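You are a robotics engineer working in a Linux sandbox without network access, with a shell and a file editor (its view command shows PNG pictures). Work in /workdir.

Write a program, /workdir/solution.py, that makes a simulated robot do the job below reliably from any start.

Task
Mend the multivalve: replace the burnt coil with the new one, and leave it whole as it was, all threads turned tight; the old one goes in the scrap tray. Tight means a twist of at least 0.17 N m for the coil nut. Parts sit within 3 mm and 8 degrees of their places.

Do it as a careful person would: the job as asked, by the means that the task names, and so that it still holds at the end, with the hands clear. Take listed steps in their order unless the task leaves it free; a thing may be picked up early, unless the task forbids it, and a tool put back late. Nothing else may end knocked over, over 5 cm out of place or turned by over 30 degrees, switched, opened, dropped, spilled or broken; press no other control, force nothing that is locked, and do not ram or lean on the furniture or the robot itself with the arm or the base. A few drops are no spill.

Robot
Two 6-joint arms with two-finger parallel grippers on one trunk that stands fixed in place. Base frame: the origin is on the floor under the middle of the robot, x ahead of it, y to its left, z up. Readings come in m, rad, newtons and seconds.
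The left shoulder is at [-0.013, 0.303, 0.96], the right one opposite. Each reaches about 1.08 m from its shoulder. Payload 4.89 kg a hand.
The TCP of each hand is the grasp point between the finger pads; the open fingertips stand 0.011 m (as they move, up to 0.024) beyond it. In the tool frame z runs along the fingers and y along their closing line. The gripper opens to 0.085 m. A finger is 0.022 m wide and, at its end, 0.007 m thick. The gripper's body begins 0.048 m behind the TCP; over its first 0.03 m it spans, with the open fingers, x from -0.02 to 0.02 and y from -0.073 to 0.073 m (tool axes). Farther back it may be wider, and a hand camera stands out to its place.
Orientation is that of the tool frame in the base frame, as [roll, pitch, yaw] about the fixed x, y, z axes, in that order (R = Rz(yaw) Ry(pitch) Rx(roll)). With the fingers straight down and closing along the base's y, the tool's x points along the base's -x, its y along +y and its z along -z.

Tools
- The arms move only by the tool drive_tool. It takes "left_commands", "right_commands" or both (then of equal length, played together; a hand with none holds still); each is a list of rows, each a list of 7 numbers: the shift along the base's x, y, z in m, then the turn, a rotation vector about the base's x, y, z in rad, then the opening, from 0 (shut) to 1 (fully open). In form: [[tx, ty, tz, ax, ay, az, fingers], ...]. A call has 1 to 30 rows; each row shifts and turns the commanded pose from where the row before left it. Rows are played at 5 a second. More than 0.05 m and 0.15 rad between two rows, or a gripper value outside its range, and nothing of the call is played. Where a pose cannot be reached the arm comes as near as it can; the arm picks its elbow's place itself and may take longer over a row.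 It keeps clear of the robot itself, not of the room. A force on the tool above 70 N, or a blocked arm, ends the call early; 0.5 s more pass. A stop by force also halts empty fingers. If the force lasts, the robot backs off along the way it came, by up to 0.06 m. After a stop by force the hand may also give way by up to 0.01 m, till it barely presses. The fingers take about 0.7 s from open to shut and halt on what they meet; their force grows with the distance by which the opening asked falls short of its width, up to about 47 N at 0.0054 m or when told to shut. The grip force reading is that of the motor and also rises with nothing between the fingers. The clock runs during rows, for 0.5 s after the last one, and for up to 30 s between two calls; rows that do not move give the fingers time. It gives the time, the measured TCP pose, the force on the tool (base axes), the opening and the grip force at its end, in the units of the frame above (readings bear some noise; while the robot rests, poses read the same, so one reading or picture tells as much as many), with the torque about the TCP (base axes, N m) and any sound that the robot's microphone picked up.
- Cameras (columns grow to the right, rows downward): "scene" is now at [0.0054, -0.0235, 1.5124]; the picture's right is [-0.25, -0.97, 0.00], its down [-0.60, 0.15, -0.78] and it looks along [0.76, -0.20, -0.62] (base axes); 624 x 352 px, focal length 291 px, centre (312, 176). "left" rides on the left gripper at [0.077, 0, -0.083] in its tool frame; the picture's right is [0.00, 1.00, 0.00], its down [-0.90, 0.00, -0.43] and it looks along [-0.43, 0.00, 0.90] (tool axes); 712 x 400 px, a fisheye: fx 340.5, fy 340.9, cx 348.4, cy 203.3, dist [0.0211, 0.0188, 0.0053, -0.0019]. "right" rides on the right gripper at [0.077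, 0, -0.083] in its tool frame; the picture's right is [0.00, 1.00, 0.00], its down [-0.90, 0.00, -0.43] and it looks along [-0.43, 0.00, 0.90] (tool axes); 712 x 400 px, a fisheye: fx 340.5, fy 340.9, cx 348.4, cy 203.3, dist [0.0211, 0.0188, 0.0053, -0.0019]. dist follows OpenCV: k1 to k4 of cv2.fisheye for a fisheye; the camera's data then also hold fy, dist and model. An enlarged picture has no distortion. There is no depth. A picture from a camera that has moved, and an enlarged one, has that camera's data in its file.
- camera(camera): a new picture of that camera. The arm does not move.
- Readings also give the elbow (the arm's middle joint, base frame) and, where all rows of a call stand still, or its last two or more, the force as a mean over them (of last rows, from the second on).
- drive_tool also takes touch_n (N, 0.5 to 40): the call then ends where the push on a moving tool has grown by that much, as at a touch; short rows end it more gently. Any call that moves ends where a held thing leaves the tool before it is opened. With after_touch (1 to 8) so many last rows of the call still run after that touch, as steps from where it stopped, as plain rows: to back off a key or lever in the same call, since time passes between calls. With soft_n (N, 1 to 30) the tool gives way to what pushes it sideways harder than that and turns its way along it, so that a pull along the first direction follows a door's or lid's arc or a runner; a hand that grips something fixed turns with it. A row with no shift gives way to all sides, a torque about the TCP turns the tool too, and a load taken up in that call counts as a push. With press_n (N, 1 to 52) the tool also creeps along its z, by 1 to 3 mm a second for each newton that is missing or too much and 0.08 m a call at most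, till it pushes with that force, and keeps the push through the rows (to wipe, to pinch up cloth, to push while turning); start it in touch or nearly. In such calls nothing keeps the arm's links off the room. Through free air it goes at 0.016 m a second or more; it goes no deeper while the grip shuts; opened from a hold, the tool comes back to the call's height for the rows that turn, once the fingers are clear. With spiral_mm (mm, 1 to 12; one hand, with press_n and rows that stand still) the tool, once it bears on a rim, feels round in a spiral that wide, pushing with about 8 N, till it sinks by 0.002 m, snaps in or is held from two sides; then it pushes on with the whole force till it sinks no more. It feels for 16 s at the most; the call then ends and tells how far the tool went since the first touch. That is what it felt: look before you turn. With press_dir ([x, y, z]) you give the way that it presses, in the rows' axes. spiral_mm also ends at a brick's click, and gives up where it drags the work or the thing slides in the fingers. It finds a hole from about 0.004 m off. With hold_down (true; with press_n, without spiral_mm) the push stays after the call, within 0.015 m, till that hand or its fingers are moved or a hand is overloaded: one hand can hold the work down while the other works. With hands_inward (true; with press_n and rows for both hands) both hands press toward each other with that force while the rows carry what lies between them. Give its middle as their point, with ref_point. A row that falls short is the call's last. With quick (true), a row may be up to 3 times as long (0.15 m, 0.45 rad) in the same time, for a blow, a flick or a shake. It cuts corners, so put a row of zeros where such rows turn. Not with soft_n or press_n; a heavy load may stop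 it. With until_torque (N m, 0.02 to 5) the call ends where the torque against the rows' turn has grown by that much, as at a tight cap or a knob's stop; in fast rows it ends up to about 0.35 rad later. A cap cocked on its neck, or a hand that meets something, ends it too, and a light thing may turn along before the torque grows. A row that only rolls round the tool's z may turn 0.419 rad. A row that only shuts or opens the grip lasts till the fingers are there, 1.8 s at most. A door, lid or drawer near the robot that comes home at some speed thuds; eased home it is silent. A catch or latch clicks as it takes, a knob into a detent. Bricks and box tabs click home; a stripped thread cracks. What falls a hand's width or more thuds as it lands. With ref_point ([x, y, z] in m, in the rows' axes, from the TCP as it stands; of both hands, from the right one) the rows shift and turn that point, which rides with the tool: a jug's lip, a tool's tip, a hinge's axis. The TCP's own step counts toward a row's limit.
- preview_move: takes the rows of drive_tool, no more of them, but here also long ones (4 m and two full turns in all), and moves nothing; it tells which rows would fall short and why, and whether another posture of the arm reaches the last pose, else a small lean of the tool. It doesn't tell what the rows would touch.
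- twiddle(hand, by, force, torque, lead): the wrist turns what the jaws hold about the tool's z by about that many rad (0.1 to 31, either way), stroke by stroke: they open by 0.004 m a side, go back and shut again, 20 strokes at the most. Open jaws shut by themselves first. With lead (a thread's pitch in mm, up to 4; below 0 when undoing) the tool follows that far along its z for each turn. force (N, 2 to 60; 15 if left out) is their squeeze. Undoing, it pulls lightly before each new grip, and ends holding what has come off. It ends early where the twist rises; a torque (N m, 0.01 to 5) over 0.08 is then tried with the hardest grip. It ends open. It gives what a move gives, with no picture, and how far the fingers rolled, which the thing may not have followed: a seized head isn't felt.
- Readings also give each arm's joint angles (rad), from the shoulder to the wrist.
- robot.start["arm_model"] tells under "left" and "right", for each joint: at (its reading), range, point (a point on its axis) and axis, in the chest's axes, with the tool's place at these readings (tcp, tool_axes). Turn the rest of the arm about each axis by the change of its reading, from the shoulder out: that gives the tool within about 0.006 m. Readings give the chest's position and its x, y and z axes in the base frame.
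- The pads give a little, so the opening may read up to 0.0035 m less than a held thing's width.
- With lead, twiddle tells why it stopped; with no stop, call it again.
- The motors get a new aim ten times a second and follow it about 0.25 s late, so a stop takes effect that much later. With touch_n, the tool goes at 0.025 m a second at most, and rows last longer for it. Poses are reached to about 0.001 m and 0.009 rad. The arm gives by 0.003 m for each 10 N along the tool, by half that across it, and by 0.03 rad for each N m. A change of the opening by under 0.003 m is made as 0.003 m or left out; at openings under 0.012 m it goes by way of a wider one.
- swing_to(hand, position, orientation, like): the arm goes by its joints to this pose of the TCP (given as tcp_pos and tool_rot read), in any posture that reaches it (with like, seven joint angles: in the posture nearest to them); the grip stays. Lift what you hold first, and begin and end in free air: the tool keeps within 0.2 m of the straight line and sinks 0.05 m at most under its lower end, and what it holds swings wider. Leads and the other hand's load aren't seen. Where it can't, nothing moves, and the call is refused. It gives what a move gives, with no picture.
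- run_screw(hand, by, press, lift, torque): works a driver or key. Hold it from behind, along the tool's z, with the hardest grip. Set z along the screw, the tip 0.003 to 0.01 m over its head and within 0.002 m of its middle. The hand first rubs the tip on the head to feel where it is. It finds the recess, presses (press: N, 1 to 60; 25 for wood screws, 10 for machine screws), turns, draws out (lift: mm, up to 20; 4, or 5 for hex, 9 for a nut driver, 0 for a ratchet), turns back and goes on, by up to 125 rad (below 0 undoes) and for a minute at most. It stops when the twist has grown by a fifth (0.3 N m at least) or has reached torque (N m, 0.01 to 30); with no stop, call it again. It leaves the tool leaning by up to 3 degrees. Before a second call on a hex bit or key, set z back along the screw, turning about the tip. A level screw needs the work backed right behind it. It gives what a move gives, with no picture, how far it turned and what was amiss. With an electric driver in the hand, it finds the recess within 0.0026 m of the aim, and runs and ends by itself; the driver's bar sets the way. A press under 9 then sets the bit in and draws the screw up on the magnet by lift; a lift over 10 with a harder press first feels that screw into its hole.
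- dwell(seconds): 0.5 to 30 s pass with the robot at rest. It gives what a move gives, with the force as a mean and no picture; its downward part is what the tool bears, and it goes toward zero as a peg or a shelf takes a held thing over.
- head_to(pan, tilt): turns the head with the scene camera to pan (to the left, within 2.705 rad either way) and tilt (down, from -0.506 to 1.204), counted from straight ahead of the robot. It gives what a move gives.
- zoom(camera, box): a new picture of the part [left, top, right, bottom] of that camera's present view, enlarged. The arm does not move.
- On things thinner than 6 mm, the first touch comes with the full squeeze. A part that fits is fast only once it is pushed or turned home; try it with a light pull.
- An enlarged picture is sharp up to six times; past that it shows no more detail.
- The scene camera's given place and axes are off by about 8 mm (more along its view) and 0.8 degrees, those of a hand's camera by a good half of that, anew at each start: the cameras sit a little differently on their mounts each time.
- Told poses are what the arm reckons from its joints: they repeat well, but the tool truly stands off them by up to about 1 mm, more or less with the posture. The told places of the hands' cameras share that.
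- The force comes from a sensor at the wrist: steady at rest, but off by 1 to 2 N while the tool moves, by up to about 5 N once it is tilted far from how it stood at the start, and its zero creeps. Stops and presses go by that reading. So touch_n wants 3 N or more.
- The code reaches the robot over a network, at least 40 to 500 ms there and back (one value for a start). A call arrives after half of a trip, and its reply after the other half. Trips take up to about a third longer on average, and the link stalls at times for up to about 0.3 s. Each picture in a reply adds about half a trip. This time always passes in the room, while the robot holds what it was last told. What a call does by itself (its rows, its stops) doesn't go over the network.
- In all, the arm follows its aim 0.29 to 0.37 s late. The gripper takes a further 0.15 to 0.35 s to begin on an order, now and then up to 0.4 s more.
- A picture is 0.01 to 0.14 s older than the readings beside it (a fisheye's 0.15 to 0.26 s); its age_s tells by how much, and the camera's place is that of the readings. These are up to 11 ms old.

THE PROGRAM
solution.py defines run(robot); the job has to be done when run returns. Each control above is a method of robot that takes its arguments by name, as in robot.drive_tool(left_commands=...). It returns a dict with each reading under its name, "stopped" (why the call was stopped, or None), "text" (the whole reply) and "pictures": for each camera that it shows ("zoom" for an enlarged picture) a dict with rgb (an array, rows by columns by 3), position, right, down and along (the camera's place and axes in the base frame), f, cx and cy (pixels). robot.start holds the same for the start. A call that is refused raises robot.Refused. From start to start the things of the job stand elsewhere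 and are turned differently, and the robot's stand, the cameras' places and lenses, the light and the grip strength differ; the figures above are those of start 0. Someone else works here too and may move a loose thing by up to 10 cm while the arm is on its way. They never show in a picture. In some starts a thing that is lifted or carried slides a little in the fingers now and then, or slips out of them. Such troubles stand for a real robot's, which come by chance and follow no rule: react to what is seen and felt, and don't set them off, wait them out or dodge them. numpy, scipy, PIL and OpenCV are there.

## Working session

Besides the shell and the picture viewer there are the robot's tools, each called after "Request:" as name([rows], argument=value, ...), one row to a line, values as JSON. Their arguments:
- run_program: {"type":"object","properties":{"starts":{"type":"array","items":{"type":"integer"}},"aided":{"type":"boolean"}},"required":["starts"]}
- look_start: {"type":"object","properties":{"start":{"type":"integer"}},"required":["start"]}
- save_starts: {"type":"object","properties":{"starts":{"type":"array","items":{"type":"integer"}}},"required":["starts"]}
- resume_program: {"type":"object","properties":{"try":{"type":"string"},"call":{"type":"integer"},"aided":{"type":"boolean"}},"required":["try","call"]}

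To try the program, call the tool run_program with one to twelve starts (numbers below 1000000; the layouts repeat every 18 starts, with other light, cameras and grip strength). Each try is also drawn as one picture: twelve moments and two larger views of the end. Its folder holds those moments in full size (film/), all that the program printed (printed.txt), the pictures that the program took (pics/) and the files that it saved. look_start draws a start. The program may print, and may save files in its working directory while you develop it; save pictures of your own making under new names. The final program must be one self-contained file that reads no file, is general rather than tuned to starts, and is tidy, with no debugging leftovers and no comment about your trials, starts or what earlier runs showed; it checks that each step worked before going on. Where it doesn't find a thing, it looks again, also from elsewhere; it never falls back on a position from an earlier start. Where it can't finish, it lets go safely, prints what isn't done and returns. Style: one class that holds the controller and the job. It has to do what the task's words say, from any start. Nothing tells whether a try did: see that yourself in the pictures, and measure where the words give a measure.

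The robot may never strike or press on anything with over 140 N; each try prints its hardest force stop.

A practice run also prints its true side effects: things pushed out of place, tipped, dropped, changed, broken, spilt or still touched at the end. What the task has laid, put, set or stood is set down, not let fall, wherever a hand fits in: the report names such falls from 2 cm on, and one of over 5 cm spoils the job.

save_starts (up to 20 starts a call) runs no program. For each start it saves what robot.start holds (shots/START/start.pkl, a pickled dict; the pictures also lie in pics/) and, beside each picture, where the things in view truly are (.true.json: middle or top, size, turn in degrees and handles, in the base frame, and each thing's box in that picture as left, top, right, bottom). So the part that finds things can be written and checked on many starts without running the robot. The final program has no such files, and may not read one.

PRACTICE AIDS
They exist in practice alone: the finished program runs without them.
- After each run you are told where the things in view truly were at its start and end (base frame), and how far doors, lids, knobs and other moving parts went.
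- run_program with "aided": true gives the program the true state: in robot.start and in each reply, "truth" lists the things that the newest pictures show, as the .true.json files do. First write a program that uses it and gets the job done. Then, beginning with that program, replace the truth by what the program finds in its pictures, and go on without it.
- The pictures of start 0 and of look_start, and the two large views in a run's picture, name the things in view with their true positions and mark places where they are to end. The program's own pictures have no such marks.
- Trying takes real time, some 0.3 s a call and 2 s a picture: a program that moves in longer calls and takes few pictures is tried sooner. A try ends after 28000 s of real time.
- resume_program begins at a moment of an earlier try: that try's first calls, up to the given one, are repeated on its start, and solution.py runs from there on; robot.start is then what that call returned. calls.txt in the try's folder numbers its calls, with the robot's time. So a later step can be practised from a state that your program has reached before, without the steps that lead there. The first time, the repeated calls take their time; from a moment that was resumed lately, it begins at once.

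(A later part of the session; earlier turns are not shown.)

```bash
cd /workdir && sed -n 1,420p src/b_job.py
```

```text
class Retry(Exception):
    """A step went wrong in a way that a fresh look and another attempt may put right."""


class Mender:
    """The controller and the job."""

    HOVER = .04  # the hand looks at a part from this far above its grasp
    SWING = 2.5  # the wrist winds this far either way when it turns the nut

    def __init__(self, robot):
        self.robot = robot
        self.readings = robot.start
        self.hand = 'left'
        self.opening = 1.
        self.mount = np.zeros(6)             # shift and turn of the hand camera off its told place
        self.valve = np.array([.6, 0, .76])  # the valve's axis at desk height; a guess till found
        self.post = None                     # the same for the post that carries the coil
        self.grid = self.heights = None      # map of the desk: how tall things may be at each point
        self.off_desk = None                 # the points of that map before the desk's edge
        self.tray = None
        self.places = {}                     # where each part was last seen
        self.spins = {}                      # how far the hand has turned each part
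        self.failed = []                     # yaw and lean of grasps that have just gone wrong
        self.held = self.load = None         # the part in the hand and its pose in the tool frame
        self.width = None                    # the opening at which it was gripped

    # ---- The job ----

    def run(self):
        steps = [('find the valve, the tray and the new coil', self.survey),
                 ('take the lid off', lambda: self.park(LID)),
                 ('find the post', self.find_post),
                 ('take the nut off', lambda: self.park(NUT)),
                 ('take the collar off', lambda: self.park(COLLAR)),
                 ('put the burnt coil in the scrap tray', self.scrap),
                 ('fit the new coil', lambda: self.fit(COIL)),
                 ('fit the collar', lambda: self.fit(COLLAR)),
                 ('start the nut on its thread', lambda: self.fit(NUT)),
                 ('tighten the nut', self.tighten),
                 ('press the lid on', lambda: self.fit(LID)),
                 ('see that the burnt coil is still in the tray', self.scrap)]
        try:
            while steps:
                self.attempt(*steps[0])
                steps.pop(0)
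            print('The multivalve is mended.')
        except (RuntimeError, self.robot.Refused) as error:
            print(f'Stopped: {error}. Not done:', '; '.join(name for name, _ in steps))
        try:
            self.attempt('take the hand away', self.withdraw)
        except (RuntimeError, self.robot.Refused) as error:
            print(f'The hand is not clear: {error}')

    @staticmethod
    def attempt(name, step):
        for _ in range(8):
            try:
                return step()
            except Retry as trouble:
                print(f'Trying again to {name}: {trouble}')
        raise RuntimeError(f'could not {name}')

    def survey(self):
        """Finds the valve, calibrates the hand camera on its knob and maps the desk round it."""
        self.mount = np.zeros(6)
        knob = self.find_valve().middle
        heading = self.heading(knob)
        pictures, sightings = [], []
        for ahead, left, up, turn in ((-.16, .08, .17, 0), (-.13, -.1, .17, 0),
                                      (0, 0, .05, -1.7), (0, 0, .05, 1.7), (0, 0, .05, 0)):
            position = knob + ahead * level(heading) + left * level(heading + np.pi / 2) + up * UP
            self.move(self.within_reach(position, heading + turn), heading + turn)
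            seen = self.sight(LID, Pose(0, knob, UP), depth=.02, tilt=0)
            if not seen or np.linalg.norm(seen.middle - knob) > .025:
                self.rise(.32)
                raise Retry('the knob went out of sight')
            sightings.append((seen.middle, self.eye()['position'], self.axes))
            pictures.append(self.picture())
        knob = self.calibrate(sightings)
        self.open_to(.0425)
        self.go(knob + .035 * UP, heading)
        touched = self.move(knob - .005 * UP, pace=.0015, touch_n=4)
        lid_top = self.tcp[2] - .022
        self.move(self.tcp + self.HOVER * UP)
        if not touched or abs(lid_top + LID.height / 2 - knob[2]) > .015:
            raise Retry('the fingers did not meet the lid')
        knob = self.calibrate(sightings, lid_top + LID.height / 2)
        self.valve = self.post = knob * FLAT + (lid_top - LID_TOP) * UP
        self.places = {LID: Pose(1, knob, UP)}
        self.map_desk([self.corrected(cam) for cam in pictures])

    def find_valve(self):
        """Tries the scene camera's candidates with the nearer hand; returns the knob's pose."""
        for pan in (None, 0, .7, -.7):
            cam = self.robot.start['pictures']['scene']
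            if pan is not None:
                self.stow('left')
                self.stow('right')
                self.robot.head_to(pan=pan, tilt=.7)
                cam = self.robot.camera(camera='scene')['pictures']['scene']
            for place in valve_places(cam, self.valve, .9)[:4]:
                hand, idle = sorted(('left', 'right'), key=lambda side: apart(place, self.shoulder(side)))
                if not .35 < apart(place, self.shoulder(hand)) < 1:
                    continue
                self.stow(idle)
                self.hand = hand
                heading = self.heading(place)
                self.open_to(.085)
                self.go(self.within_reach(place - .12 * level(heading) + .32 * UP, heading), heading)
                for closer in valve_places(self.picture(), place, .2)[:1]:
                    guess = Pose(0, closer + (LID.seat + LID.hang) * UP, UP)
                    knob = self.sight(LID, guess, span=.04, depth=.04, tilt=0)
                    if knob:
                        return knob
        raise RuntimeError('the valve is nowhere to be seen')

    def calibrate(self, sightings, height=None):
        """Finds the camera's mount that makes all sightings of the knob agree; returns its place."""
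        def misses(x):
            turn = Rotation.from_rotvec(x[3:6]).as_matrix()
            return np.array([eye + axes @ (x[:3] + turn @ axes.T @ (seen - eye)) - x[6:]
                             for seen, eye, axes in sightings])

        def residuals(x):
            along = np.sum(misses(x) * unit(rays), 1, keepdims=True)
            return np.r_[(misses(x) - along * unit(rays)).ravel() / .0002,
                         along[:, 0] / (.0002 + .03 * np.sum(rays**2, 1)), x[:3] / .005, x[3:6] / .01,
                         0 if height is None else (x[8] - height) / .0001]

        rays = np.array([seen - eye for seen, eye, _ in sightings])
        x = least_squares(residuals, np.r_[np.zeros(6), sightings[-1][0]], x_scale=.001).x
        if np.max(np.linalg.norm(misses(x), axis=1) / np.linalg.norm(rays, axis=1)) > .02:
            raise Retry('the views of the knob disagree')
        self.mount = x[:6]
        return x[6:]

    def map_desk(self, pictures):
        """Maps what stands round the valve and finds the scrap tray and the new coil there."""
        self.grid = plane(self.valve, .6, CELL)
        self.heights = np.min([height_bounds(cam, self.grid) for cam in pictures], 0)
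        if inside(self.heights == 0).max() < .03:
            raise Retry('no bare desk is in sight')
        self.off_desk = before_desk(self.grid, self.heights == 0)
        self.heights[self.off_desk] = 0
        self.heights[(apart(self.grid, self.valve) < .11) & (self.heights > 0)] = .012
        self.tray = fit_tray(pictures, self.valve + TRAY_RIM * UP, .36)
        if self.tray.score < .22:
            self.find_tray(.36)
        area = plane(self.valve + COIL.hang * UP, .45, .002)
        coils = [pose for cam in pictures for pose in rough_poses(cam, COIL, area, [0], [UP], True)]
        self.places[COIL] = max(coils + [Pose(.3, self.valve, UP)], key=lambda pose: pose.score)
        if self.places[COIL].score < .38:
            self.search(COIL)
        self.heights[(apart(self.grid, self.places[COIL].middle) < .035) & (self.heights < .12)] = 0

    def find_post(self):
        self.places[NUT] = self.home(NUT)
        self.approach(NUT)
        self.post = self.places[NUT].middle * FLAT + self.valve * UP
        self.places.update({part: self.home(part) for part in (COLLAR, BURNT)})

    def park(self, part):
        """Stands the part upright on free desk, by several grasps if it has to be turned over."""
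        for _ in range(5):
            self.pick(part)
            if self.set_down(*self.free_spots()).axis[2] > .95:
                return
        raise Retry('it does not stand upright')

    def scrap(self):
        """Puts the burnt coil in the tray, unless it is seen to be there."""
        if self.held or self.on_valve(BURNT) or not self.in_tray(BURNT):
            self.pick(BURNT)
            self.find_tray(.16)
            self.set_down((self.tray.middle - (TRAY_RIM - TRAY_FLOOR) * UP)[None], np.zeros(1))
            if not self.in_tray(BURNT):
                raise Retry('it is not inside the tray')

    def in_tray(self, part):
        self.find_tray(.16)
        middle = (self.sight(part, self.places[part], depth=.01) or self.search(part)).middle
        return self.past_rim(middle) < -.008 and middle[2] < self.tray.middle[2]

    def fit(self, part):
        """Puts the part back on the valve and checks that it sits there."""
        self.pick(part)
        if not self.holds_upright():
            self.park(part)
            self.pick(part)
        home = self.home(part).middle
        heading = self.heading(self.post)
        unturned = np.clip(wrap(-self.spins[part] - heading), -self.SWING, self.SWING)
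        self.carry(home + (.128 - part.seat) * UP, heading + {NUT: self.SWING, COIL: 0}.get(part, unturned))
        if not self.holds_upright():
            raise Retry('it has tilted in the fingers')
        drop = self.carried().middle[2] - home[2] - (.007 if part == NUT else 0)
        short = self.lower(drop, 5, slow=drop)
        if short > .004:
            before = self.tcp[2]
            self.drive(np.zeros((3, 6)), press_n=8, spiral_mm=3)
            short = self.lower(short - before + self.tcp[2], 8, slow=drop)
        if abs(short) > .004:
            self.move(self.tcp + (drop - short) * UP, pace=.005)
            raise Retry('it did not go home')
        if part == NUT:
            self.move(self.tcp - .0015 * UP)
            self.turn(-2 * self.SWING, .13, PITCH, ref_point=list((self.post - self.tcp) * FLAT))
        if part == LID:
            self.press_home()
        seen = self.release()
        if apart(seen.middle, home) > .002 or seen.axis[2] < np.cos(.1):
            raise Retry('it sits askew')
        if seen.middle[2] - home[2] > {NUT: .008, LID: .001}.get(part, .002):
            raise Retry('it sits too high')

    def press_home(self):
        for force in (15, 27, 39, 50):
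            self.drive(np.zeros((8, 6)), press_n=force)
            if any(sound in self.readings['text'] for sound in ('snap', 'click')):
                break
        self.drive(np.zeros((5, 6)), press_n=2)

    def unscrew(self):
        """Undoes the nut stroke by stroke until a light pull lifts it; ends holding it."""
        for _ in range(14):
            self.regrip_nut(-self.SWING)
            self.turn(2 * self.SWING, .3, PITCH)
            nut = self.carried()
            if not self.move(self.tcp + .005 * UP, pace=.001, touch_n=4):
                return
            self.let_go(nut)
        raise RuntimeError('the nut does not come off')

    def tighten(self):
        """Runs the nut down with a light grip, then turns it to the torque with a firm one."""
        self.approach(NUT)
        for _ in range(14):
            self.regrip_nut(self.SWING, firm=False)
            tight = self.turn(.5 - 2 * self.SWING, .2, PITCH, until_torque=.13) and self.torque_up()
            self.let_go(self.carried())
            if tight:
                break
        else:
            raise RuntimeError('the nut does not get tight')
        self.approach(NUT)
        if self.places[NUT].middle[2] - self.home(NUT).middle[2] > .002:
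            self.fit(NUT)
            raise Retry('the nut had jammed above its seat')

    def torque_up(self):
        """Turns the held nut on in small steps; tells whether its twist has become enough."""
        self.open_to(0)
        peak = 0
        for _ in range(20):
            self.drive([[0, 0, 0, 0, 0, -.04]] + 4 * [np.zeros(6)])
            twist = self.reading('moment')[2]
            if twist > TIGHT or twist < peak - .05 and peak > .25:
                return True
            peak = max(peak, twist)
        return False

    def regrip_nut(self, wound, firm=True):
        """Winds the open hand round the nut on its post and grips it."""
        yaw = self.heading(self.post) + wound
        self.turn(yaw - self.attitude[0], .4)
        nut = self.sight(NUT, self.places[NUT], span=.004, tilt=0) or self.places[NUT]
        self.places[NUT] = nut._replace(middle=self.post * FLAT + nut.middle * UP)
        self.grasp(NUT, yaw, 0., 0 if firm else 2 * NUT.radius - .004)

    def withdraw(self):
        """Sets down what may still be held and takes the hand away."""
        if self.held:
            self.lower(self.tcp[2] - self.valve[2], 4)
            self.let_go(self.carried())
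        self.rise(.32)

    # ---- Taking and putting ----

    def home(self, part):
        axis = self.valve if part == LID else self.post
        return Pose(1, axis + (part.seat + part.hang) * UP, UP)

    def on_valve(self, part):
        pose, home = self.places[part], self.home(part)
        return apart(pose.middle, home.middle) < .005 and pose.middle[2] > home.middle[2] - .005

    def pick(self, part):
        """Takes the part from wherever it is, unless it is in the hand already."""
        if self.held:
            return self.check_load()
        yaw, lean = self.approach(part)
        fitted = self.on_valve(part)
        if fitted and part == NUT:
            self.unscrew()
        else:
            self.grasp(part, yaw, lean)
        self.move(self.tcp + .025 * UP, pace=.0025 if fitted else .005)
        middle = self.carried().middle
        underside = middle[2] - part.hang - self.valve[2]
        if apart(middle, self.post) < part.foot and underside < .13:
            self.move(self.tcp + (.13 - underside) * UP, pace=.008)

    def approach(self, part):
        """Brings the open hand over the part and sees it from there; returns yaw and lean."""
        for _ in range(5):
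            expected = self.places[part]
            yaw, lean = self.plan_grasp(part)
            self.travel(self.grasp_point(part, yaw, lean) + self.HOVER * UP, yaw, lean)
            self.open_to(2 * part.radius + .016)
            seen = self.sight(part, expected, tilt=.04)
            if not seen:
                self.failed.append((yaw, lean))
                if apart(self.search(part).middle, expected.middle) > .01:
                    self.failed.clear()
                continue
            self.places[part] = seen
            if np.linalg.norm(seen.middle - expected.middle) < .01 and seen.axis @ expected.axis > .995:
                return yaw, lean
        raise Retry(f'no steady view of the {part.name}')

    def plan_grasp(self, part):
        """The yaw and lean that are in reach, keep clear of things and let the part be stood up."""
        _, middle, axis = self.places[part]
        heading = self.heading(middle)
        if self.on_valve(part) and (axis[2] > .9 or part == NUT):
            return heading, 0.
        if apart(axis, 0) < .15:
            turns, axis = wrap(np.arange(32) * np.pi / 16), np.sign(axis[2]) * UP
        else:
            step = np.pi / 2 if abs(axis[2]) < .3 and part != LID else np.pi
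            turns = wrap(np.arctan2(axis[1], axis[0]) - heading + np.arange(0, 6, step))
        yaw, lean = (a.ravel() for a in np.meshgrid(heading + turns, np.arange(-10, 7) * np.pi / 32))
        final, quarters = stance(axis @ tool_axes(yaw, lean))
        regrasps = quarters + (quarters + np.abs(final) > .15)
        cost = 2 * np.abs(lean) + .3 * np.abs(yaw - heading) + (30 if part == LID else .5) * np.abs(final)
        cost += 5 * regrasps * (part != BURNT)
        for bad_yaw, bad_lean in self.failed:
            cost += 20 * np.exp(-(wrap(yaw - bad_yaw, np.pi) / .5)**2 - ((lean - bad_lean) / .4)**2)
        best = self.best_pose(self.grasp_point(part, yaw, lean), yaw, lean, cost, part)
        return yaw[best], lean[best]

    def grasp_point(self, part, yaw, lean):
        """The TCP that gets the part's middle well between the pads, but keeps their corners off
        what it rests on, both now and when it is set down."""
        def overhang(lean, room):
            lean = np.asarray(lean)[..., None]
            corner = up * np.cos(lean) - across * np.sin(lean) + .011 * np.abs(np.sin(lean))
            return np.maximum(corner - np.asarray(room)[..., None], 0)

        _, middle, axis = self.places[part]
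        axes, (across, up) = tool_axes(yaw, lean), HOLDS
        final, quarters = stance(axis @ axes)
        cost = .2 * np.abs(across) - up + 10 * overhang(lean, breadth(part, axis[2]) / 2 - .0015)
        best = np.argmin(cost + 2 * overhang(final, breadth(part, 1 - quarters % 2) / 2 + .002), -1)
        return middle - across[best, None] * axes[..., 0] - (TIPS - up[best, None]) * axes[..., 2]

    def grasp(self, part, yaw, lean, opening=0.):
        _, middle, axis = self.places[part]
        point = self.grasp_point(part, yaw, lean)
        width = breadth(part, round(axis @ level(yaw + np.pi / 2)))
        self.failed.append((yaw, lean))
        self.open_to(width + .012)
        self.go(point * FLAT + self.tcp * UP, yaw, lean)
        if not self.move(point, pace=.004, touch_n=5):
            self.go(point, yaw, lean)
        elif self.tcp[2] > point[2] + part.height / 4:
            self.move(point + self.HOVER * UP, pace=.01)
            raise Retry(f'the hand met something above the {part.name}')
        self.open_to(opening)
        self.width = self.reading('grip_width')
        if abs(self.width - width) > .0035:
            self.open_to(max(width, self.width) + .012)
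            self.move(point + self.HOVER * UP, pace=.01)
            raise Retry(f'the fingers missed the {part.name}')
        self.failed.clear()
        self.spins[part] = self.spins.get(part, 0) - yaw
        self.held = part
        self.load = Pose(1, (middle - self.tcp) @ self.axes * (1, 0, 1), axis @ self.axes)

    def carried(self):
        """The held part's pose in the base frame."""
        return Pose(1, self.tcp + self.axes @ self.load.middle, self.axes @ self.load.axis)

    def holds_upright(self):
        return self.load.axis[2] < -np.cos(.13)

    def check_load(self):
        """Sees how the held part lies in the fingers now."""
        seen = self.sight(self.held, self.carried(), span=.012, depth=.012, tilt=.05)
        if seen:
            self.load = Pose(seen.score, (seen.middle - self.tcp) @ self.axes, seen.axis @ self.axes)

    def carry(self, middle, yaw):
        """Brings the held part to this place, set square, allowing for any slide on the way."""
        lean = stance(self.load.axis)[0]
        self.travel(middle + .008 * UP - tool_axes(yaw, lean) @ self.load.middle, yaw, lean)
        self.check_load()
        if abs(stance(self.load.axis)[0] - lean) > .3:
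            raise Retry('it has turned in the fingers')
        lean = stance(self.load.axis)[0]
        self.go(middle - tool_axes(yaw, lean) @ self.load.middle, yaw, lean)

    def free_spots(self):
        """Places on bare desk for the held part, each with a cost: the best are roomy, near the
        valve, well back from the desk's edge and easy to take it from again."""
        part = self.held
        bare = (self.obstacles() == 0) & ~self.off_desk & (self.past_rim(self.grid) > 0)
        spots, room, edge = (a[::3, ::3] for a in (self.grid, inside(bare) - part.foot, inside(~self.off_desk)))
        cost = 6 * apart(spots, self.valve) + 2 * apart(spots, self.tcp)
        cost -= 40 * np.minimum(room, .045) + 8 * np.minimum(edge, .15)
        if part != COIL:
            cost += 6 * np.maximum(0, 1 - apart(spots, self.places[COIL].middle) / (.12 + 2 * part.foot))
        usable = (room > .008) & (apart(spots, self.valve) < .42)
        usable &= self.arm(spots + .13 * UP, tool_axes(self.heading(spots), 0))[1] > 0
        if not usable.any():
            raise RuntimeError(f'no room on the desk for the {part.name}')
        return spots[usable], cost[usable]
```

```bash
cd /workdir && sed -n 420,900p src/b_job.py; cat src/c_debug.py; cat dev/build.sh dev/x_flip.py dev/show.py
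```

```text
        return spots[usable], cost[usable]

    def set_down(self, spots, cost):
        """Sets the held part on the best of these spots; returns how it is then seen to lie."""
        part, (lean, quarters) = self.held, stance(self.load.axis)
        turns = np.tile(np.arange(-6, 7) * .4, len(spots))
        middles = np.repeat(spots, 13, 0) + (part.radius if quarters == 1 else part.hang) * UP
        cost, yaw = np.repeat(cost, 13) + .3 * np.abs(turns), self.heading(middles) + turns
        if quarters == 1 and part != BURNT:
            axis = tool_axes(yaw, lean) @ self.load.axis
            next_yaw = np.arctan2(axis[:, 1], axis[:, 0])
            next_point = middles - TIPS * tool_axes(next_yaw, LEANS[0])[..., 2]
            cost += np.minimum(self.pose_cost(next_point, next_yaw, LEANS[0]), 50)
        best = self.best_pose(middles - tool_axes(yaw, lean) @ self.load.middle, yaw, lean, cost)
        self.carry(middles[best] + .035 * UP, yaw[best])
        if abs(self.lower(.035, 4)) > .006:
            self.heights[apart(self.grid, middles[best]) < part.foot] += .02
            self.move(self.tcp + .035 * UP)
            raise Retry('the spot was not free')
        return self.release()

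    def lower(self, drop, force, slow=.006):
        """Goes down to a touch expected after drop; returns how far short of that it came."""
        goal = self.tcp - drop * UP
        if drop <= slow or not self.move(goal + slow * UP, pace=.005, touch_n=force + 1):
            self.move(goal - .007 * UP, pace=.0015, touch_n=force)
        return self.tcp[2] - goal[2]

    def let_go(self, pose):
        part, self.held = self.held, None
        self.places[part] = pose
        self.spins[part] += self.attitude[0]
        self.open_to(self.width + .012)

    def release(self):
        """Lets the part go, rises and returns where it is then seen to be."""
        part = self.held
        self.let_go(self.carried())
        self.move(self.tcp + self.HOVER * UP, pace=.008)
        self.places[part] = self.sight(part, self.places[part], span=.012, tilt=.04) or self.search(part)
        return self.places[part]

    # ---- Seeing ----

    def eye(self):
        """The hand camera's data at the present pose, without a picture."""
        start, cam = self.robot.start, dict(self.robot.start['pictures'][self.hand])
        turn = self.axes @ Rotation.from_euler('xyz', start[self.hand + '_tool_rot']).as_matrix().T
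        cam['position'] = self.tcp + turn @ (cam['position'] - np.array(start[self.hand + '_tcp_pos']))
        return dict(cam, tool=self.axes, **{key: turn @ cam[key] for key in ('right', 'down', 'along')})

    def corrected(self, cam):
        turn = cam['tool'] @ Rotation.from_rotvec(self.mount[3:]).as_matrix() @ cam['tool'].T
        return dict(cam, position=cam['position'] + cam['tool'] @ self.mount[:3],
                    **{key: turn @ cam[key] for key in ('right', 'down', 'along')})

    def picture(self):
        cam = dict(self.robot.camera(camera=self.hand)['pictures'][self.hand], tool=self.axes)
        cam['clear'] = past_fingers(self.corrected(cam), self.tcp, self.axes, self.reading('grip_width'))
        return cam

    def zoom(self, point, reach):
        """An enlarged picture of what lies within reach of the point."""
        eye = self.corrected(self.eye())
        size = np.array(eye['rgb'].shape[1::-1])
        half = int(np.clip(eye['f'] * reach / np.linalg.norm(point - eye['position']), 60, size[1] / 2))
        u, v = (int(x) for x in np.clip(project(eye, point), half, size - half))
        reply = self.robot.zoom(camera=self.hand, box=[u - half, v - half, u + half, v + half])
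        return self.corrected(dict(reply['pictures']['zoom'], tool=self.axes))

    def sight(self, part, guess, span=.025, depth=.005, tilt=.02, axes=None, least=.27):
        """The part's pose from a close look round the guess, or None if it is not there."""
        cam = self.zoom(guess.middle, span + 1.5 * part.radius)
        pose = fit_part(cam, part, guess.middle, span, depth, axes or [guess.axis], tilt)
        return pose if pose.score > least else None

    def lookouts(self, last):
        """Wide pictures from over the place where a thing last was, then from round the valve."""
        heading = self.heading(self.valve)
        stands = [(last, .2, 0), (last, .2, 1.6), (last, .3, -1.6), (self.valve, .3, 0)]
        stands += [(self.valve + .2 * level(heading + side), .3, turn)
                   for side, turn in ((1.6, -.8), (3.1, 2.5), (-1.6, .8))]
        for centre, height, turn in stands:
            yaw = self.heading(centre) + turn
            over = centre * FLAT + self.valve * UP + .01 * level(yaw)
            choices = self.within_reach(over + np.outer([height, height + .03, .33], UP), yaw)
            self.travel(choices[self.best_pose(choices, np.full(3, yaw), 0, np.arange(3) * .3)], yaw)
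            yield self.corrected(self.picture())

    def find_tray(self, reach):
        for cam in self.lookouts(self.tray.middle):
            tray = fit_tray([cam], self.tray.middle, reach)
            if tray.score > .29:
                self.tray = tray
                return
        raise RuntimeError('the scrap tray is nowhere to be seen')

    def search(self, part):
        """Looks for a part that is not where it was, until two views agree on how and where it lies."""
        last = self.places[part].middle
        area = plane(last * FLAT + (self.valve[2] + part.hang) * UP, .4, .002)
        others = [pose.middle for other, pose in self.places.items()
                  if other != part and not self.on_valve(other)]
        sightings = []
        for cam in self.lookouts(last):
            for former in sorted(sightings, key=lambda pose: -pose.score)[:3]:
                seen = self.sight(part, former, .008, .008, .08, least=.3)
                if seen and np.linalg.norm(seen.middle - former.middle) < .008 \
                        and abs(seen.axis @ former.axis) > .97:
                    self.places[part] = max(seen, former, key=lambda pose: pose.score)
                    return self.places[part]
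            guesses = [self.home(part)] * bool(apart(last, self.valve) < .06)
            guesses += rough_poses(cam, part, area, (0, -.035, -.07), any_way()[::2], True)
            rays = []
            for guess in guesses:
                ray = unit(guess.middle - cam['position'])
                if len(rays) < 6 and all(np.linalg.norm(ray - other) > .04 for other in rays):
                    rays.append(ray)
                    seen = self.sight(part, guess, .012, .04, .12, any_way(), .3)
                    if seen and all(apart(seen.middle, other) > .012 for other in others):
                        sightings.append(seen)
                        if seen.score > .42:
                            break
        raise RuntimeError(f'the {part.name} is nowhere to be seen')

    # ---- Keeping clear ----

    def past_rim(self, points):
        """How far the points lie outside the tray, as seen from above."""
        sides = np.stack([self.tray.axis, np.cross(UP, self.tray.axis)], 1)
        return np.max(np.abs((points - self.tray.middle) @ sides) - TRAY_HALF, -1)

    def obstacles(self, ignored=None):
        """The desk map with the valve, the tray and the parts put in where they are now."""
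        heights = np.where(self.past_rim(self.grid) < 0, 0, self.heights)
        heights[np.abs(self.past_rim(self.grid)) < .003] = TRAY_RIM
        things = [(self.valve + .012 * UP, .085), (self.valve + .068 * UP, .06), (self.post + .115 * UP, .007)]
        things += [(pose.middle + breadth(part, pose.axis[2]) / 2 * UP, part.foot)
                   for part, pose in self.places.items() if part not in (ignored, self.held)]
        for top, radius in things:
            under = apart(self.grid, top) < radius
            heights[under] = np.maximum(heights[under], top[2] - self.valve[2])
        return heights

    def clearances(self, ignored=None):
        """Level distances to the nearest thing, for each cm of height."""
        heights = self.obstacles(ignored)
        solids = [heights > max(z - .008, 0) for z in np.arange(30) * .01]
        return np.array([inside(~solid) - inside(solid) for solid in solids])

    def shoulder(self, hand):
        start = self.robot.start
        return np.add(start['chest position'], start['arm_model'][hand]['point'][0])

    def heading(self, point):
        """The heading of the arm's plane when its wrist is over the point."""
        offset = point - self.shoulder(self.hand)
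        aside = np.arcsin(.134 / np.maximum(apart(offset, 0), .134))
        return np.arctan2(offset[..., 1], offset[..., 0]) + (aside if self.hand == 'left' else -aside)

    def arm(self, tcp, axes):
        """Points along the wrist and the forearm's end, and the reach to spare, for tool poses."""
        wrist = tcp - .242 * axes[..., 2]
        left = level(self.heading(wrist) + np.pi / 2)
        back = unit(np.cross(left, axes[..., 2]))
        forearm = wrist + .1 * back + (.134 if self.hand == 'left' else -.134) * left
        inward = self.shoulder(self.hand) - forearm
        wound_up = np.sum(back * axes[..., 0], -1) < np.cos(2.8)
        points = [wrist + .1 * back, (wrist + .1 * back + forearm) / 2, forearm, forearm + .1 * unit(inward)]
        return np.stack(points, -2), .808 - np.linalg.norm(inward, axis=-1) - wound_up

    def within_reach(self, positions, yaw, lean=0.):
        """The positions, drawn toward the shoulder as far as the arm needs."""
        inward = .002 * unit((self.shoulder(self.hand) - positions) * FLAT)
        spare = self.arm(positions + np.multiply.outer(np.arange(200), inward), tool_axes(yaw, lean))[1]
        return positions + np.argmax(spare > 0, 0)[..., None] * inward

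    def crowding(self, layers, tcp, yaw, lean):
        """For each tool pose, how badly the arm and its load come within 2 cm of things."""
        axes = tool_axes(yaw, lean)
        centres = [tcp[:, None] + HAND[:, :3] @ axes.transpose(0, 2, 1), self.arm(tcp, axes)[0]]
        radii = [HAND[:, 3], np.full(4, .052)]
        if self.held:
            rim = (self.held.foot - .012) * level(np.arange(12) * np.pi / 6) * np.resize([1, 1, .3], 12)[:, None]
            centres.append((tcp + axes @ self.load.middle)[:, None] + rim + (.009 - self.held.hang) * UP)
            radii.append(np.full(12, .012))
        offsets, radii = np.hstack(centres) - self.grid[0, 0], np.hstack(radii)
        cells = np.clip(np.rint(offsets[..., :2] / CELL).astype(int), 0, len(self.grid) - 1)
        layer = np.clip(np.rint((offsets[..., 2] - .8 * radii) / .01).astype(int), 0, len(layers) - 1)
        gaps = layers[layer, cells[..., 0], cells[..., 1]]
        gaps = np.where(radii > .015, np.minimum(gaps, offsets[..., 2]), gaps) - radii
        return np.sum(np.clip(1 - gaps / .02, 0, 3)**2 * np.where(radii > .015, 4, 1), 1)

    def pose_cost(self, tcp, yaw, lean, ignored=None):
        """What speaks against each tool pose, and against leaving it upward."""
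        layers = self.clearances(ignored)
        return sum(self.crowding(layers, point, yaw, lean) + 500 * (self.arm(point, tool_axes(yaw, lean))[1] < 0)
                   for point in (tcp, tcp + self.HOVER * UP))

    def best_pose(self, tcp, yaw, lean, cost, ignored=None):
        cost = cost + self.pose_cost(tcp, yaw, lean, ignored)
        if cost.min() > 900:
            raise RuntimeError('the place is out of reach')
        return cost.argmin()

    # ---- Moving ----

    def reading(self, name):
        return np.array(self.readings[f'{self.hand}_{name}'])

    @property
    def tcp(self):
        return self.reading('tcp_pos')

    @property
    def axes(self):
        return Rotation.from_euler('xyz', self.reading('tool_rot')).as_matrix()

    @property
    def attitude(self):
        """The tool's yaw, counted the way the wrist is wound, and its lean."""
        _, y, z = self.axes.T
        heading = self.heading(self.tcp - .242 * z)
        yaw = heading + wrap(np.arctan2(-y[0], y[1]) - heading)
        return yaw, np.arctan2(z @ level(yaw), -z[2])

    def drive(self, rows, **options):
        """Plays the rows; tells whether a touch or torque that was asked for ended them."""
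        stopped = None
        for first in range(0, len(rows), 30):
            commands = [[*map(float, row), self.opening] for row in rows[first:first + 30]]
            self.readings = self.robot.drive_tool(**{self.hand + '_commands': commands}, **options)
            stopped = self.readings['stopped']
            if stopped:
                break
        if stopped and self.held:
            self.readings = self.robot.dwell(seconds=.5)
        if self.held and self.reading('grip_width') < self.width - .005:
            part = self.held
            self.let_go(self.carried())
            self.search(part)
            raise Retry(f'the {part.name} slipped out of the fingers')
        if stopped and not options.keys() & {'touch_n', 'until_torque', 'press_n'}:
            raise Retry(stopped)
        return bool(stopped)

    def open_to(self, width):
        if abs(width / .085 - self.opening) > .03:
            self.opening = min(float(width / .085), 1.)
            self.drive(np.zeros((2, 6)))

    def move(self, position, yaw=None, lean=0., pace=.025, **options):
        """A straight move at about pace per row; without yaw the orientation stays."""
        shift, start = position - self.tcp, np.array(self.attitude)
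        change = np.zeros(2) if yaw is None else (yaw, lean) - start
        done = np.linspace(0, 1, int(np.linalg.norm(shift) / pace + np.linalg.norm(change) / .09) + 2)
        if not options:
            done = np.r_[done**2 * (3 - 2 * done), 1]
        points, attitudes = self.tcp + done[:, None] * shift, (start + done[:, None] * change).T
        if np.linalg.norm(change) > .1:
            points[1:] = self.within_reach(points, *attitudes)[1:]
        frames = tool_axes(*attitudes)
        if yaw is not None:
            frames[0] = self.axes
        turns = Rotation.from_matrix(frames[1:] @ frames[:-1].transpose(0, 2, 1)).as_rotvec()
        return self.drive(np.hstack([np.diff(points, axis=0), turns]), **options)

    def go(self, position, yaw, lean=0.):
        """A straight move through free air that makes sure of its end."""
        for _ in range(2):
            turn = np.linalg.norm(self.axes - tool_axes(yaw, lean))
            if np.linalg.norm(position - self.tcp) > .0006 or turn > .015:
                self.move(position, yaw, lean)
        if np.linalg.norm(position - self.tcp) > .004:
            raise Retry('the arm fell short of a pose')

    def turn(self, angle, pace, pitch=0., **options):
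        """Turns the tool about the vertical, following a right-hand thread of this pitch."""
        pace = pace if apart(self.axes[:, 2], 0) < .015 else min(pace, .13)
        count = int(abs(angle) / pace) + 1
        row = np.array([0, 0, pitch / (2 * np.pi), 0, 0, 1]) * angle / count
        return self.drive([row] * count + [np.zeros(6)], **options)

    def travel(self, position, yaw, lean=0.):
        """Goes up, across and down to the pose, as low as the things on the way allow."""
        layers, lowest = self.clearances(), max(self.tcp[2], position[2])
        line = np.linspace(self.tcp * FLAT, position * FLAT, 24)
        attitudes = np.linspace(self.attitude, (yaw, lean), 24).T
        length = apart(position, self.tcp) + np.ptp(attitudes, axis=1) @ (.1, .2)
        routes = [self.within_reach(line + height * UP, *attitudes)
                  for height in np.arange(lowest, max(lowest, self.valve[2] + .34) + .01, .015)]
        route = min(routes, key=lambda r: length * self.crowding(layers, r, *attitudes).mean() + .02 * r[0, 2])
        if np.linalg.norm(route[0] - self.tcp) > .005:
            self.move(route[0])
        self.move(route[-1], yaw, lean)
        if self.tcp[2] > position[2] + .005 and self.move(position, pace=.005, touch_n=8):
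            self.move(route[-1])
            raise Retry('the hand met something on its way down')
        self.go(position, yaw, lean)

    def rise(self, height):
        """Takes the empty hand straight off what it is at, then up to this height over the desk."""
        self.move(self.tcp + .03 * UP, pace=.008)
        clear = self.tcp * FLAT + max(self.tcp[2], self.valve[2] + height) * UP
        self.move(self.within_reach(clear, *self.attitude))

    def stow(self, hand):
        """Takes an arm up and back, out of the other's way."""
        self.hand = hand
        self.move(self.shoulder(hand) + (.32, 0, .24), 0)


def run(robot):
    Mender(robot).run()


# ======== development logging ========
import pickle, time as _time
_NAMES = {'lid': 'housing lid', 'nut': 'coil nut', 'collar': 'sealing collar', 'new coil': 'coil', 'burnt coil': 'burnt coil'}
_LOG = open('log.txt', 'w')
_S = {'n': 0, 'truth': {}, 'cam': None}
def _log(*a):
    print(*a, file=_LOG, flush=True)
def _f(v, k=1000, n=1):
    return '[' + ' '.join(('%.' + str(n) + 'f') % (x * k) for x in np.ravel(v)) + ']'
class _Spy:
    def __init__(s, r): s._r = r
    def __getattr__(s, name):
        a = getattr(s._r, name)
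        if name not in ('zoom', 'camera'): return a
        def call(**k):
            r = a(**k)
            _S['truth'] = {t['name']: t for t in r.get('truth') or []}
            m = _S.get('m')
            for n, t in _S['truth'].items():
                if 'centre' not in t: continue
                old = _S.setdefault('all', {}).get(n)
                if old and np.linalg.norm(np.subtract(old['centre'], t['centre'])) > .004 and n not in _S.get('touched', ()):
                    _log('  MOVED', n, old['centre'], '->', t['centre'], 'tilt', t.get('tilt'))
                _S['all'][n] = t
            _S['touched'] = {_NAMES[m.held.name]} if m and m.held else set()
            return r
        return call
_fit_part = fit_part
def fit_part(cam, part, guess, span, depth, axes, tilt):
    t0 = _time.process_time()
    p = _fit_part(cam, part, guess, span, depth, axes, tilt)
    _S['n'] += 1
    t = _S['truth'].get(_NAMES.get(part.name)); err = ''
    if t:
        c = np.array(t['centre']) + (.032 * UP if part == LID else 0)
        err = 'ERR ' + _f(p.middle - c) + ' tilt %s yaw %s' % (t['tilt'], t['yaw'])
    _log('    see#%d %s %.2f' % (_S['n'], part.name, p.score), _f(p.middle), 'd', _f(p.middle - guess), 'ax', _f(p.axis, 1, 3), err, '%.1fs' % (_time.process_time() - t0))
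    d = {k: v for k, v in cam.items() if k != 'rgb'}
    d.update(jpg=cv2.imencode('.jpg', cam['rgb'][:, :, ::-1], [1, 96])[1], part=part.name, guess=guess, span=span, depth=depth, axes=axes, tilt=tilt, fit=tuple(p), truth=_S['truth'])
    pickle.dump(d, open('see%03d.pkl' % _S['n'], 'wb'))
    return p
_fit_tray = fit_tray
def fit_tray(cam, centre, reach):
    p = _fit_tray(cam, centre, reach); t = _S['truth'].get('scrap')
    _log('    tray %.2f' % p.score, _f(p.middle), 'ERR ' + _f((p.middle - t['top'])[:2]) if t else '')
    return p
_picture = Mender.picture
def _picture2(self):
    cam = _picture(self)
    _S['n'] += 1
    d = {k: v for k, v in cam.items() if k not in ('rgb', 'clear')}
    d.update(jpg=cv2.imencode('.png', cam['rgb'][:, :, ::-1])[1], part='wide', truth=_S['truth'], tcp=self.tcp, width=self.reading('grip_width'))
    pickle.dump(d, open('see%03d.pkl' % _S['n'], 'wb'))
    _log('    wide#%d' % _S['n'])
    return cam
Mender.picture = _picture2
def _wrap(name):
    f = getattr(Mender, name)
    def g(self, *a, **k):
        _log('%s %s t=%.0f' % (name.upper(), ' '.join(x.name for x in a if isinstance(x, Part)), self.readings['time']))
        try:
            r = f(self, *a, **k)
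        except Exception as e:
            _log('  !!', name, repr(e)); raise
        if name == 'calibrate': _log('  mount', _f(self.mount), 'knob', _f(r))
        if name == 'plan_grasp': _log('  yaw-heading %.2f lean %.2f' % (r[0] - self.heading(self.places[a[0]].middle), r[1]))
        if name == 'lower': _log('  short %.1f' % (r * 1e3))
        if name == 'survey': pickle.dump({k: (v if k not in ('places', 'tray') else (tuple(v) if k == 'tray' else {p.name: tuple(q) for p, q in v.items()})) for k, v in vars(self).items() if k in ('valve', 'post', 'grid', 'heights', 'hand', 'mount', 'places', 'tray')}, open('map.pkl', 'wb'))
        return r
    setattr(Mender, name, g)
for _n in ('survey', 'calibrate', 'find_post', 'park', 'scrap', 'fit', 'unscrew', 'tighten', 'torque_up', 'plan_grasp', 'grasp', 'lower', 'release', 'search', 'withdraw', 'press_home'):
    _wrap(_n)
_drive = Mender.drive
def _drive2(self, rows, **o):
    _S['m'] = self
    if self.held: _S.setdefault('touched', set()).add(_NAMES[self.held.name])
    try:
        return _drive(self, rows, **o)
    finally:
        heard = [l for l in self.readings['text'].split('\n') if l.startswith('heard')]
        _log('      %.1f n%d' % (self.readings['time'], len(rows)), _f(np.sum(rows, 0)[:3]), 'at', _f(self.tcp), _f(self.attitude, 1, 3), 'F', _f(self.reading('contact_force'), 1), 'Mz %.2f' % self.reading('moment')[2], 'w %.1f g %.0f' % (self.reading('grip_width') * 1e3, self.reading('grasp_force')), {k: v for k, v in o.items() if k != 'ref_point'} or '', *heard)
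Mender.drive = _drive2
class _Spy2(_Spy):
    def drive_tool(s, **k):
        r = s._r.drive_tool(**k)
        if r['stopped']: _log('      STOP', r['stopped'][:50 if 'asked' in r['stopped'] else 400], [l for l in r['text'].split('\n') if l.startswith('heard')] or '')
        return r
def run(robot):
    Mender(_Spy2(robot)).run()
cd /workdir
if [ "$1" = final ]; then cat src/a_vision.py src/b_job.py > solution.py; else cat src/a_vision.py src/b_job.py src/c_debug.py $1 > solution.py; fi
python3 -m py_compile solution.py && wc -l solution.py

def run(robot):
    m = Mender(_Spy2(robot))
    m.attempt('s', m.survey); m.attempt('l', lambda: m.park(LID)); m.find_post()
    m.attempt('n', lambda: m.park(NUT)); m.attempt('c', lambda: m.park(COLLAR))
    for part in (COLLAR, COIL):
        _log('FLIP', part.name)
        m.places[part] = m.places[part]._replace(axis=-m.places[part].axis)
        m.attempt('flip', lambda: m.park(part))
        m.approach(part)
        for t in (-2.1, 0, 2.1):
            m.go(m.tcp, m.heading(m.tcp) + t); m.sight(part, m.places[part], span=.004)
"""python3 dev/show.py out.png cols size run:n run:n ...  (draws fit in green, truth in red)"""
import sys, pickle, cv2, numpy as np
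exec(open('/workdir/src/a_vision.py').read())
PARTS={p.name:p for p in (LID,NUT,COLLAR,COIL,BURNT)}
NAMES={'lid': 'housing lid', 'nut': 'coil nut', 'collar': 'sealing collar', 'new coil': 'coil', 'burnt coil': 'burnt coil'}
def load(run,n):
    d=pickle.load(open('/workdir/runs/%s/see%03d.pkl'%(run,int(n)),'rb'))
    d['rgb']=cv2.imdecode(d['jpg'],1)[:,:,::-1].copy()
    return d
def ring(im,cam,mid,axis,part,col):
    a=unit(np.cross(axis,[.3,.9,.1])); b=np.cross(axis,a); t=np.arange(40)*np.pi/20
    for s in (1,-1):
        p=project(cam,mid+s*axis*part.height/2+part.radius*(np.cos(t)[:,None]*a+np.sin(t)[:,None]*b))
        for q in p: cv2.circle(im,(int(np.clip(q[0],-9999,9999)),int(np.clip(q[1],-9999,9999))),1,col,-1)
if __name__=='__main__':
    out,cols,size=sys.argv[1],int(sys.argv[2]),int(sys.argv[3]); tiles=[]
    for a in sys.argv[4:]:
        run,ns=a.split(':')
        for n in ns.split(','):
            d=load(run,n); im=d['rgb'][:,:,::-1].copy()
            if d['part'] in PARTS and d.get('fit'): ring(im,d,d['fit'][1],d['fit'][2],PARTS[d['part']],(0,255,0))
            im=cv2.resize(im,(size,size*im.shape[0]//im.shape[1]),interpolation=cv2.INTER_AREA)
            cv2.putText(im,'%s#%s %s %.2f'%(run,n,d['part'],d['fit'][0] if d.get('fit') else 0),(3,14),0,.45,(0,255,255),1); tiles.append(im)
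    h=max(t.shape[0] for t in tiles); tiles=[np.pad(t,((0,h-t.shape[0]),(0,0),(0,0))) for t in tiles]
    while len(tiles)%cols: tiles.append(tiles[0]*0)
    cv2.imwrite(out,np.vstack([np.hstack(tiles[i:i+cols]) for i in range(0,len(tiles),cols)]))
```

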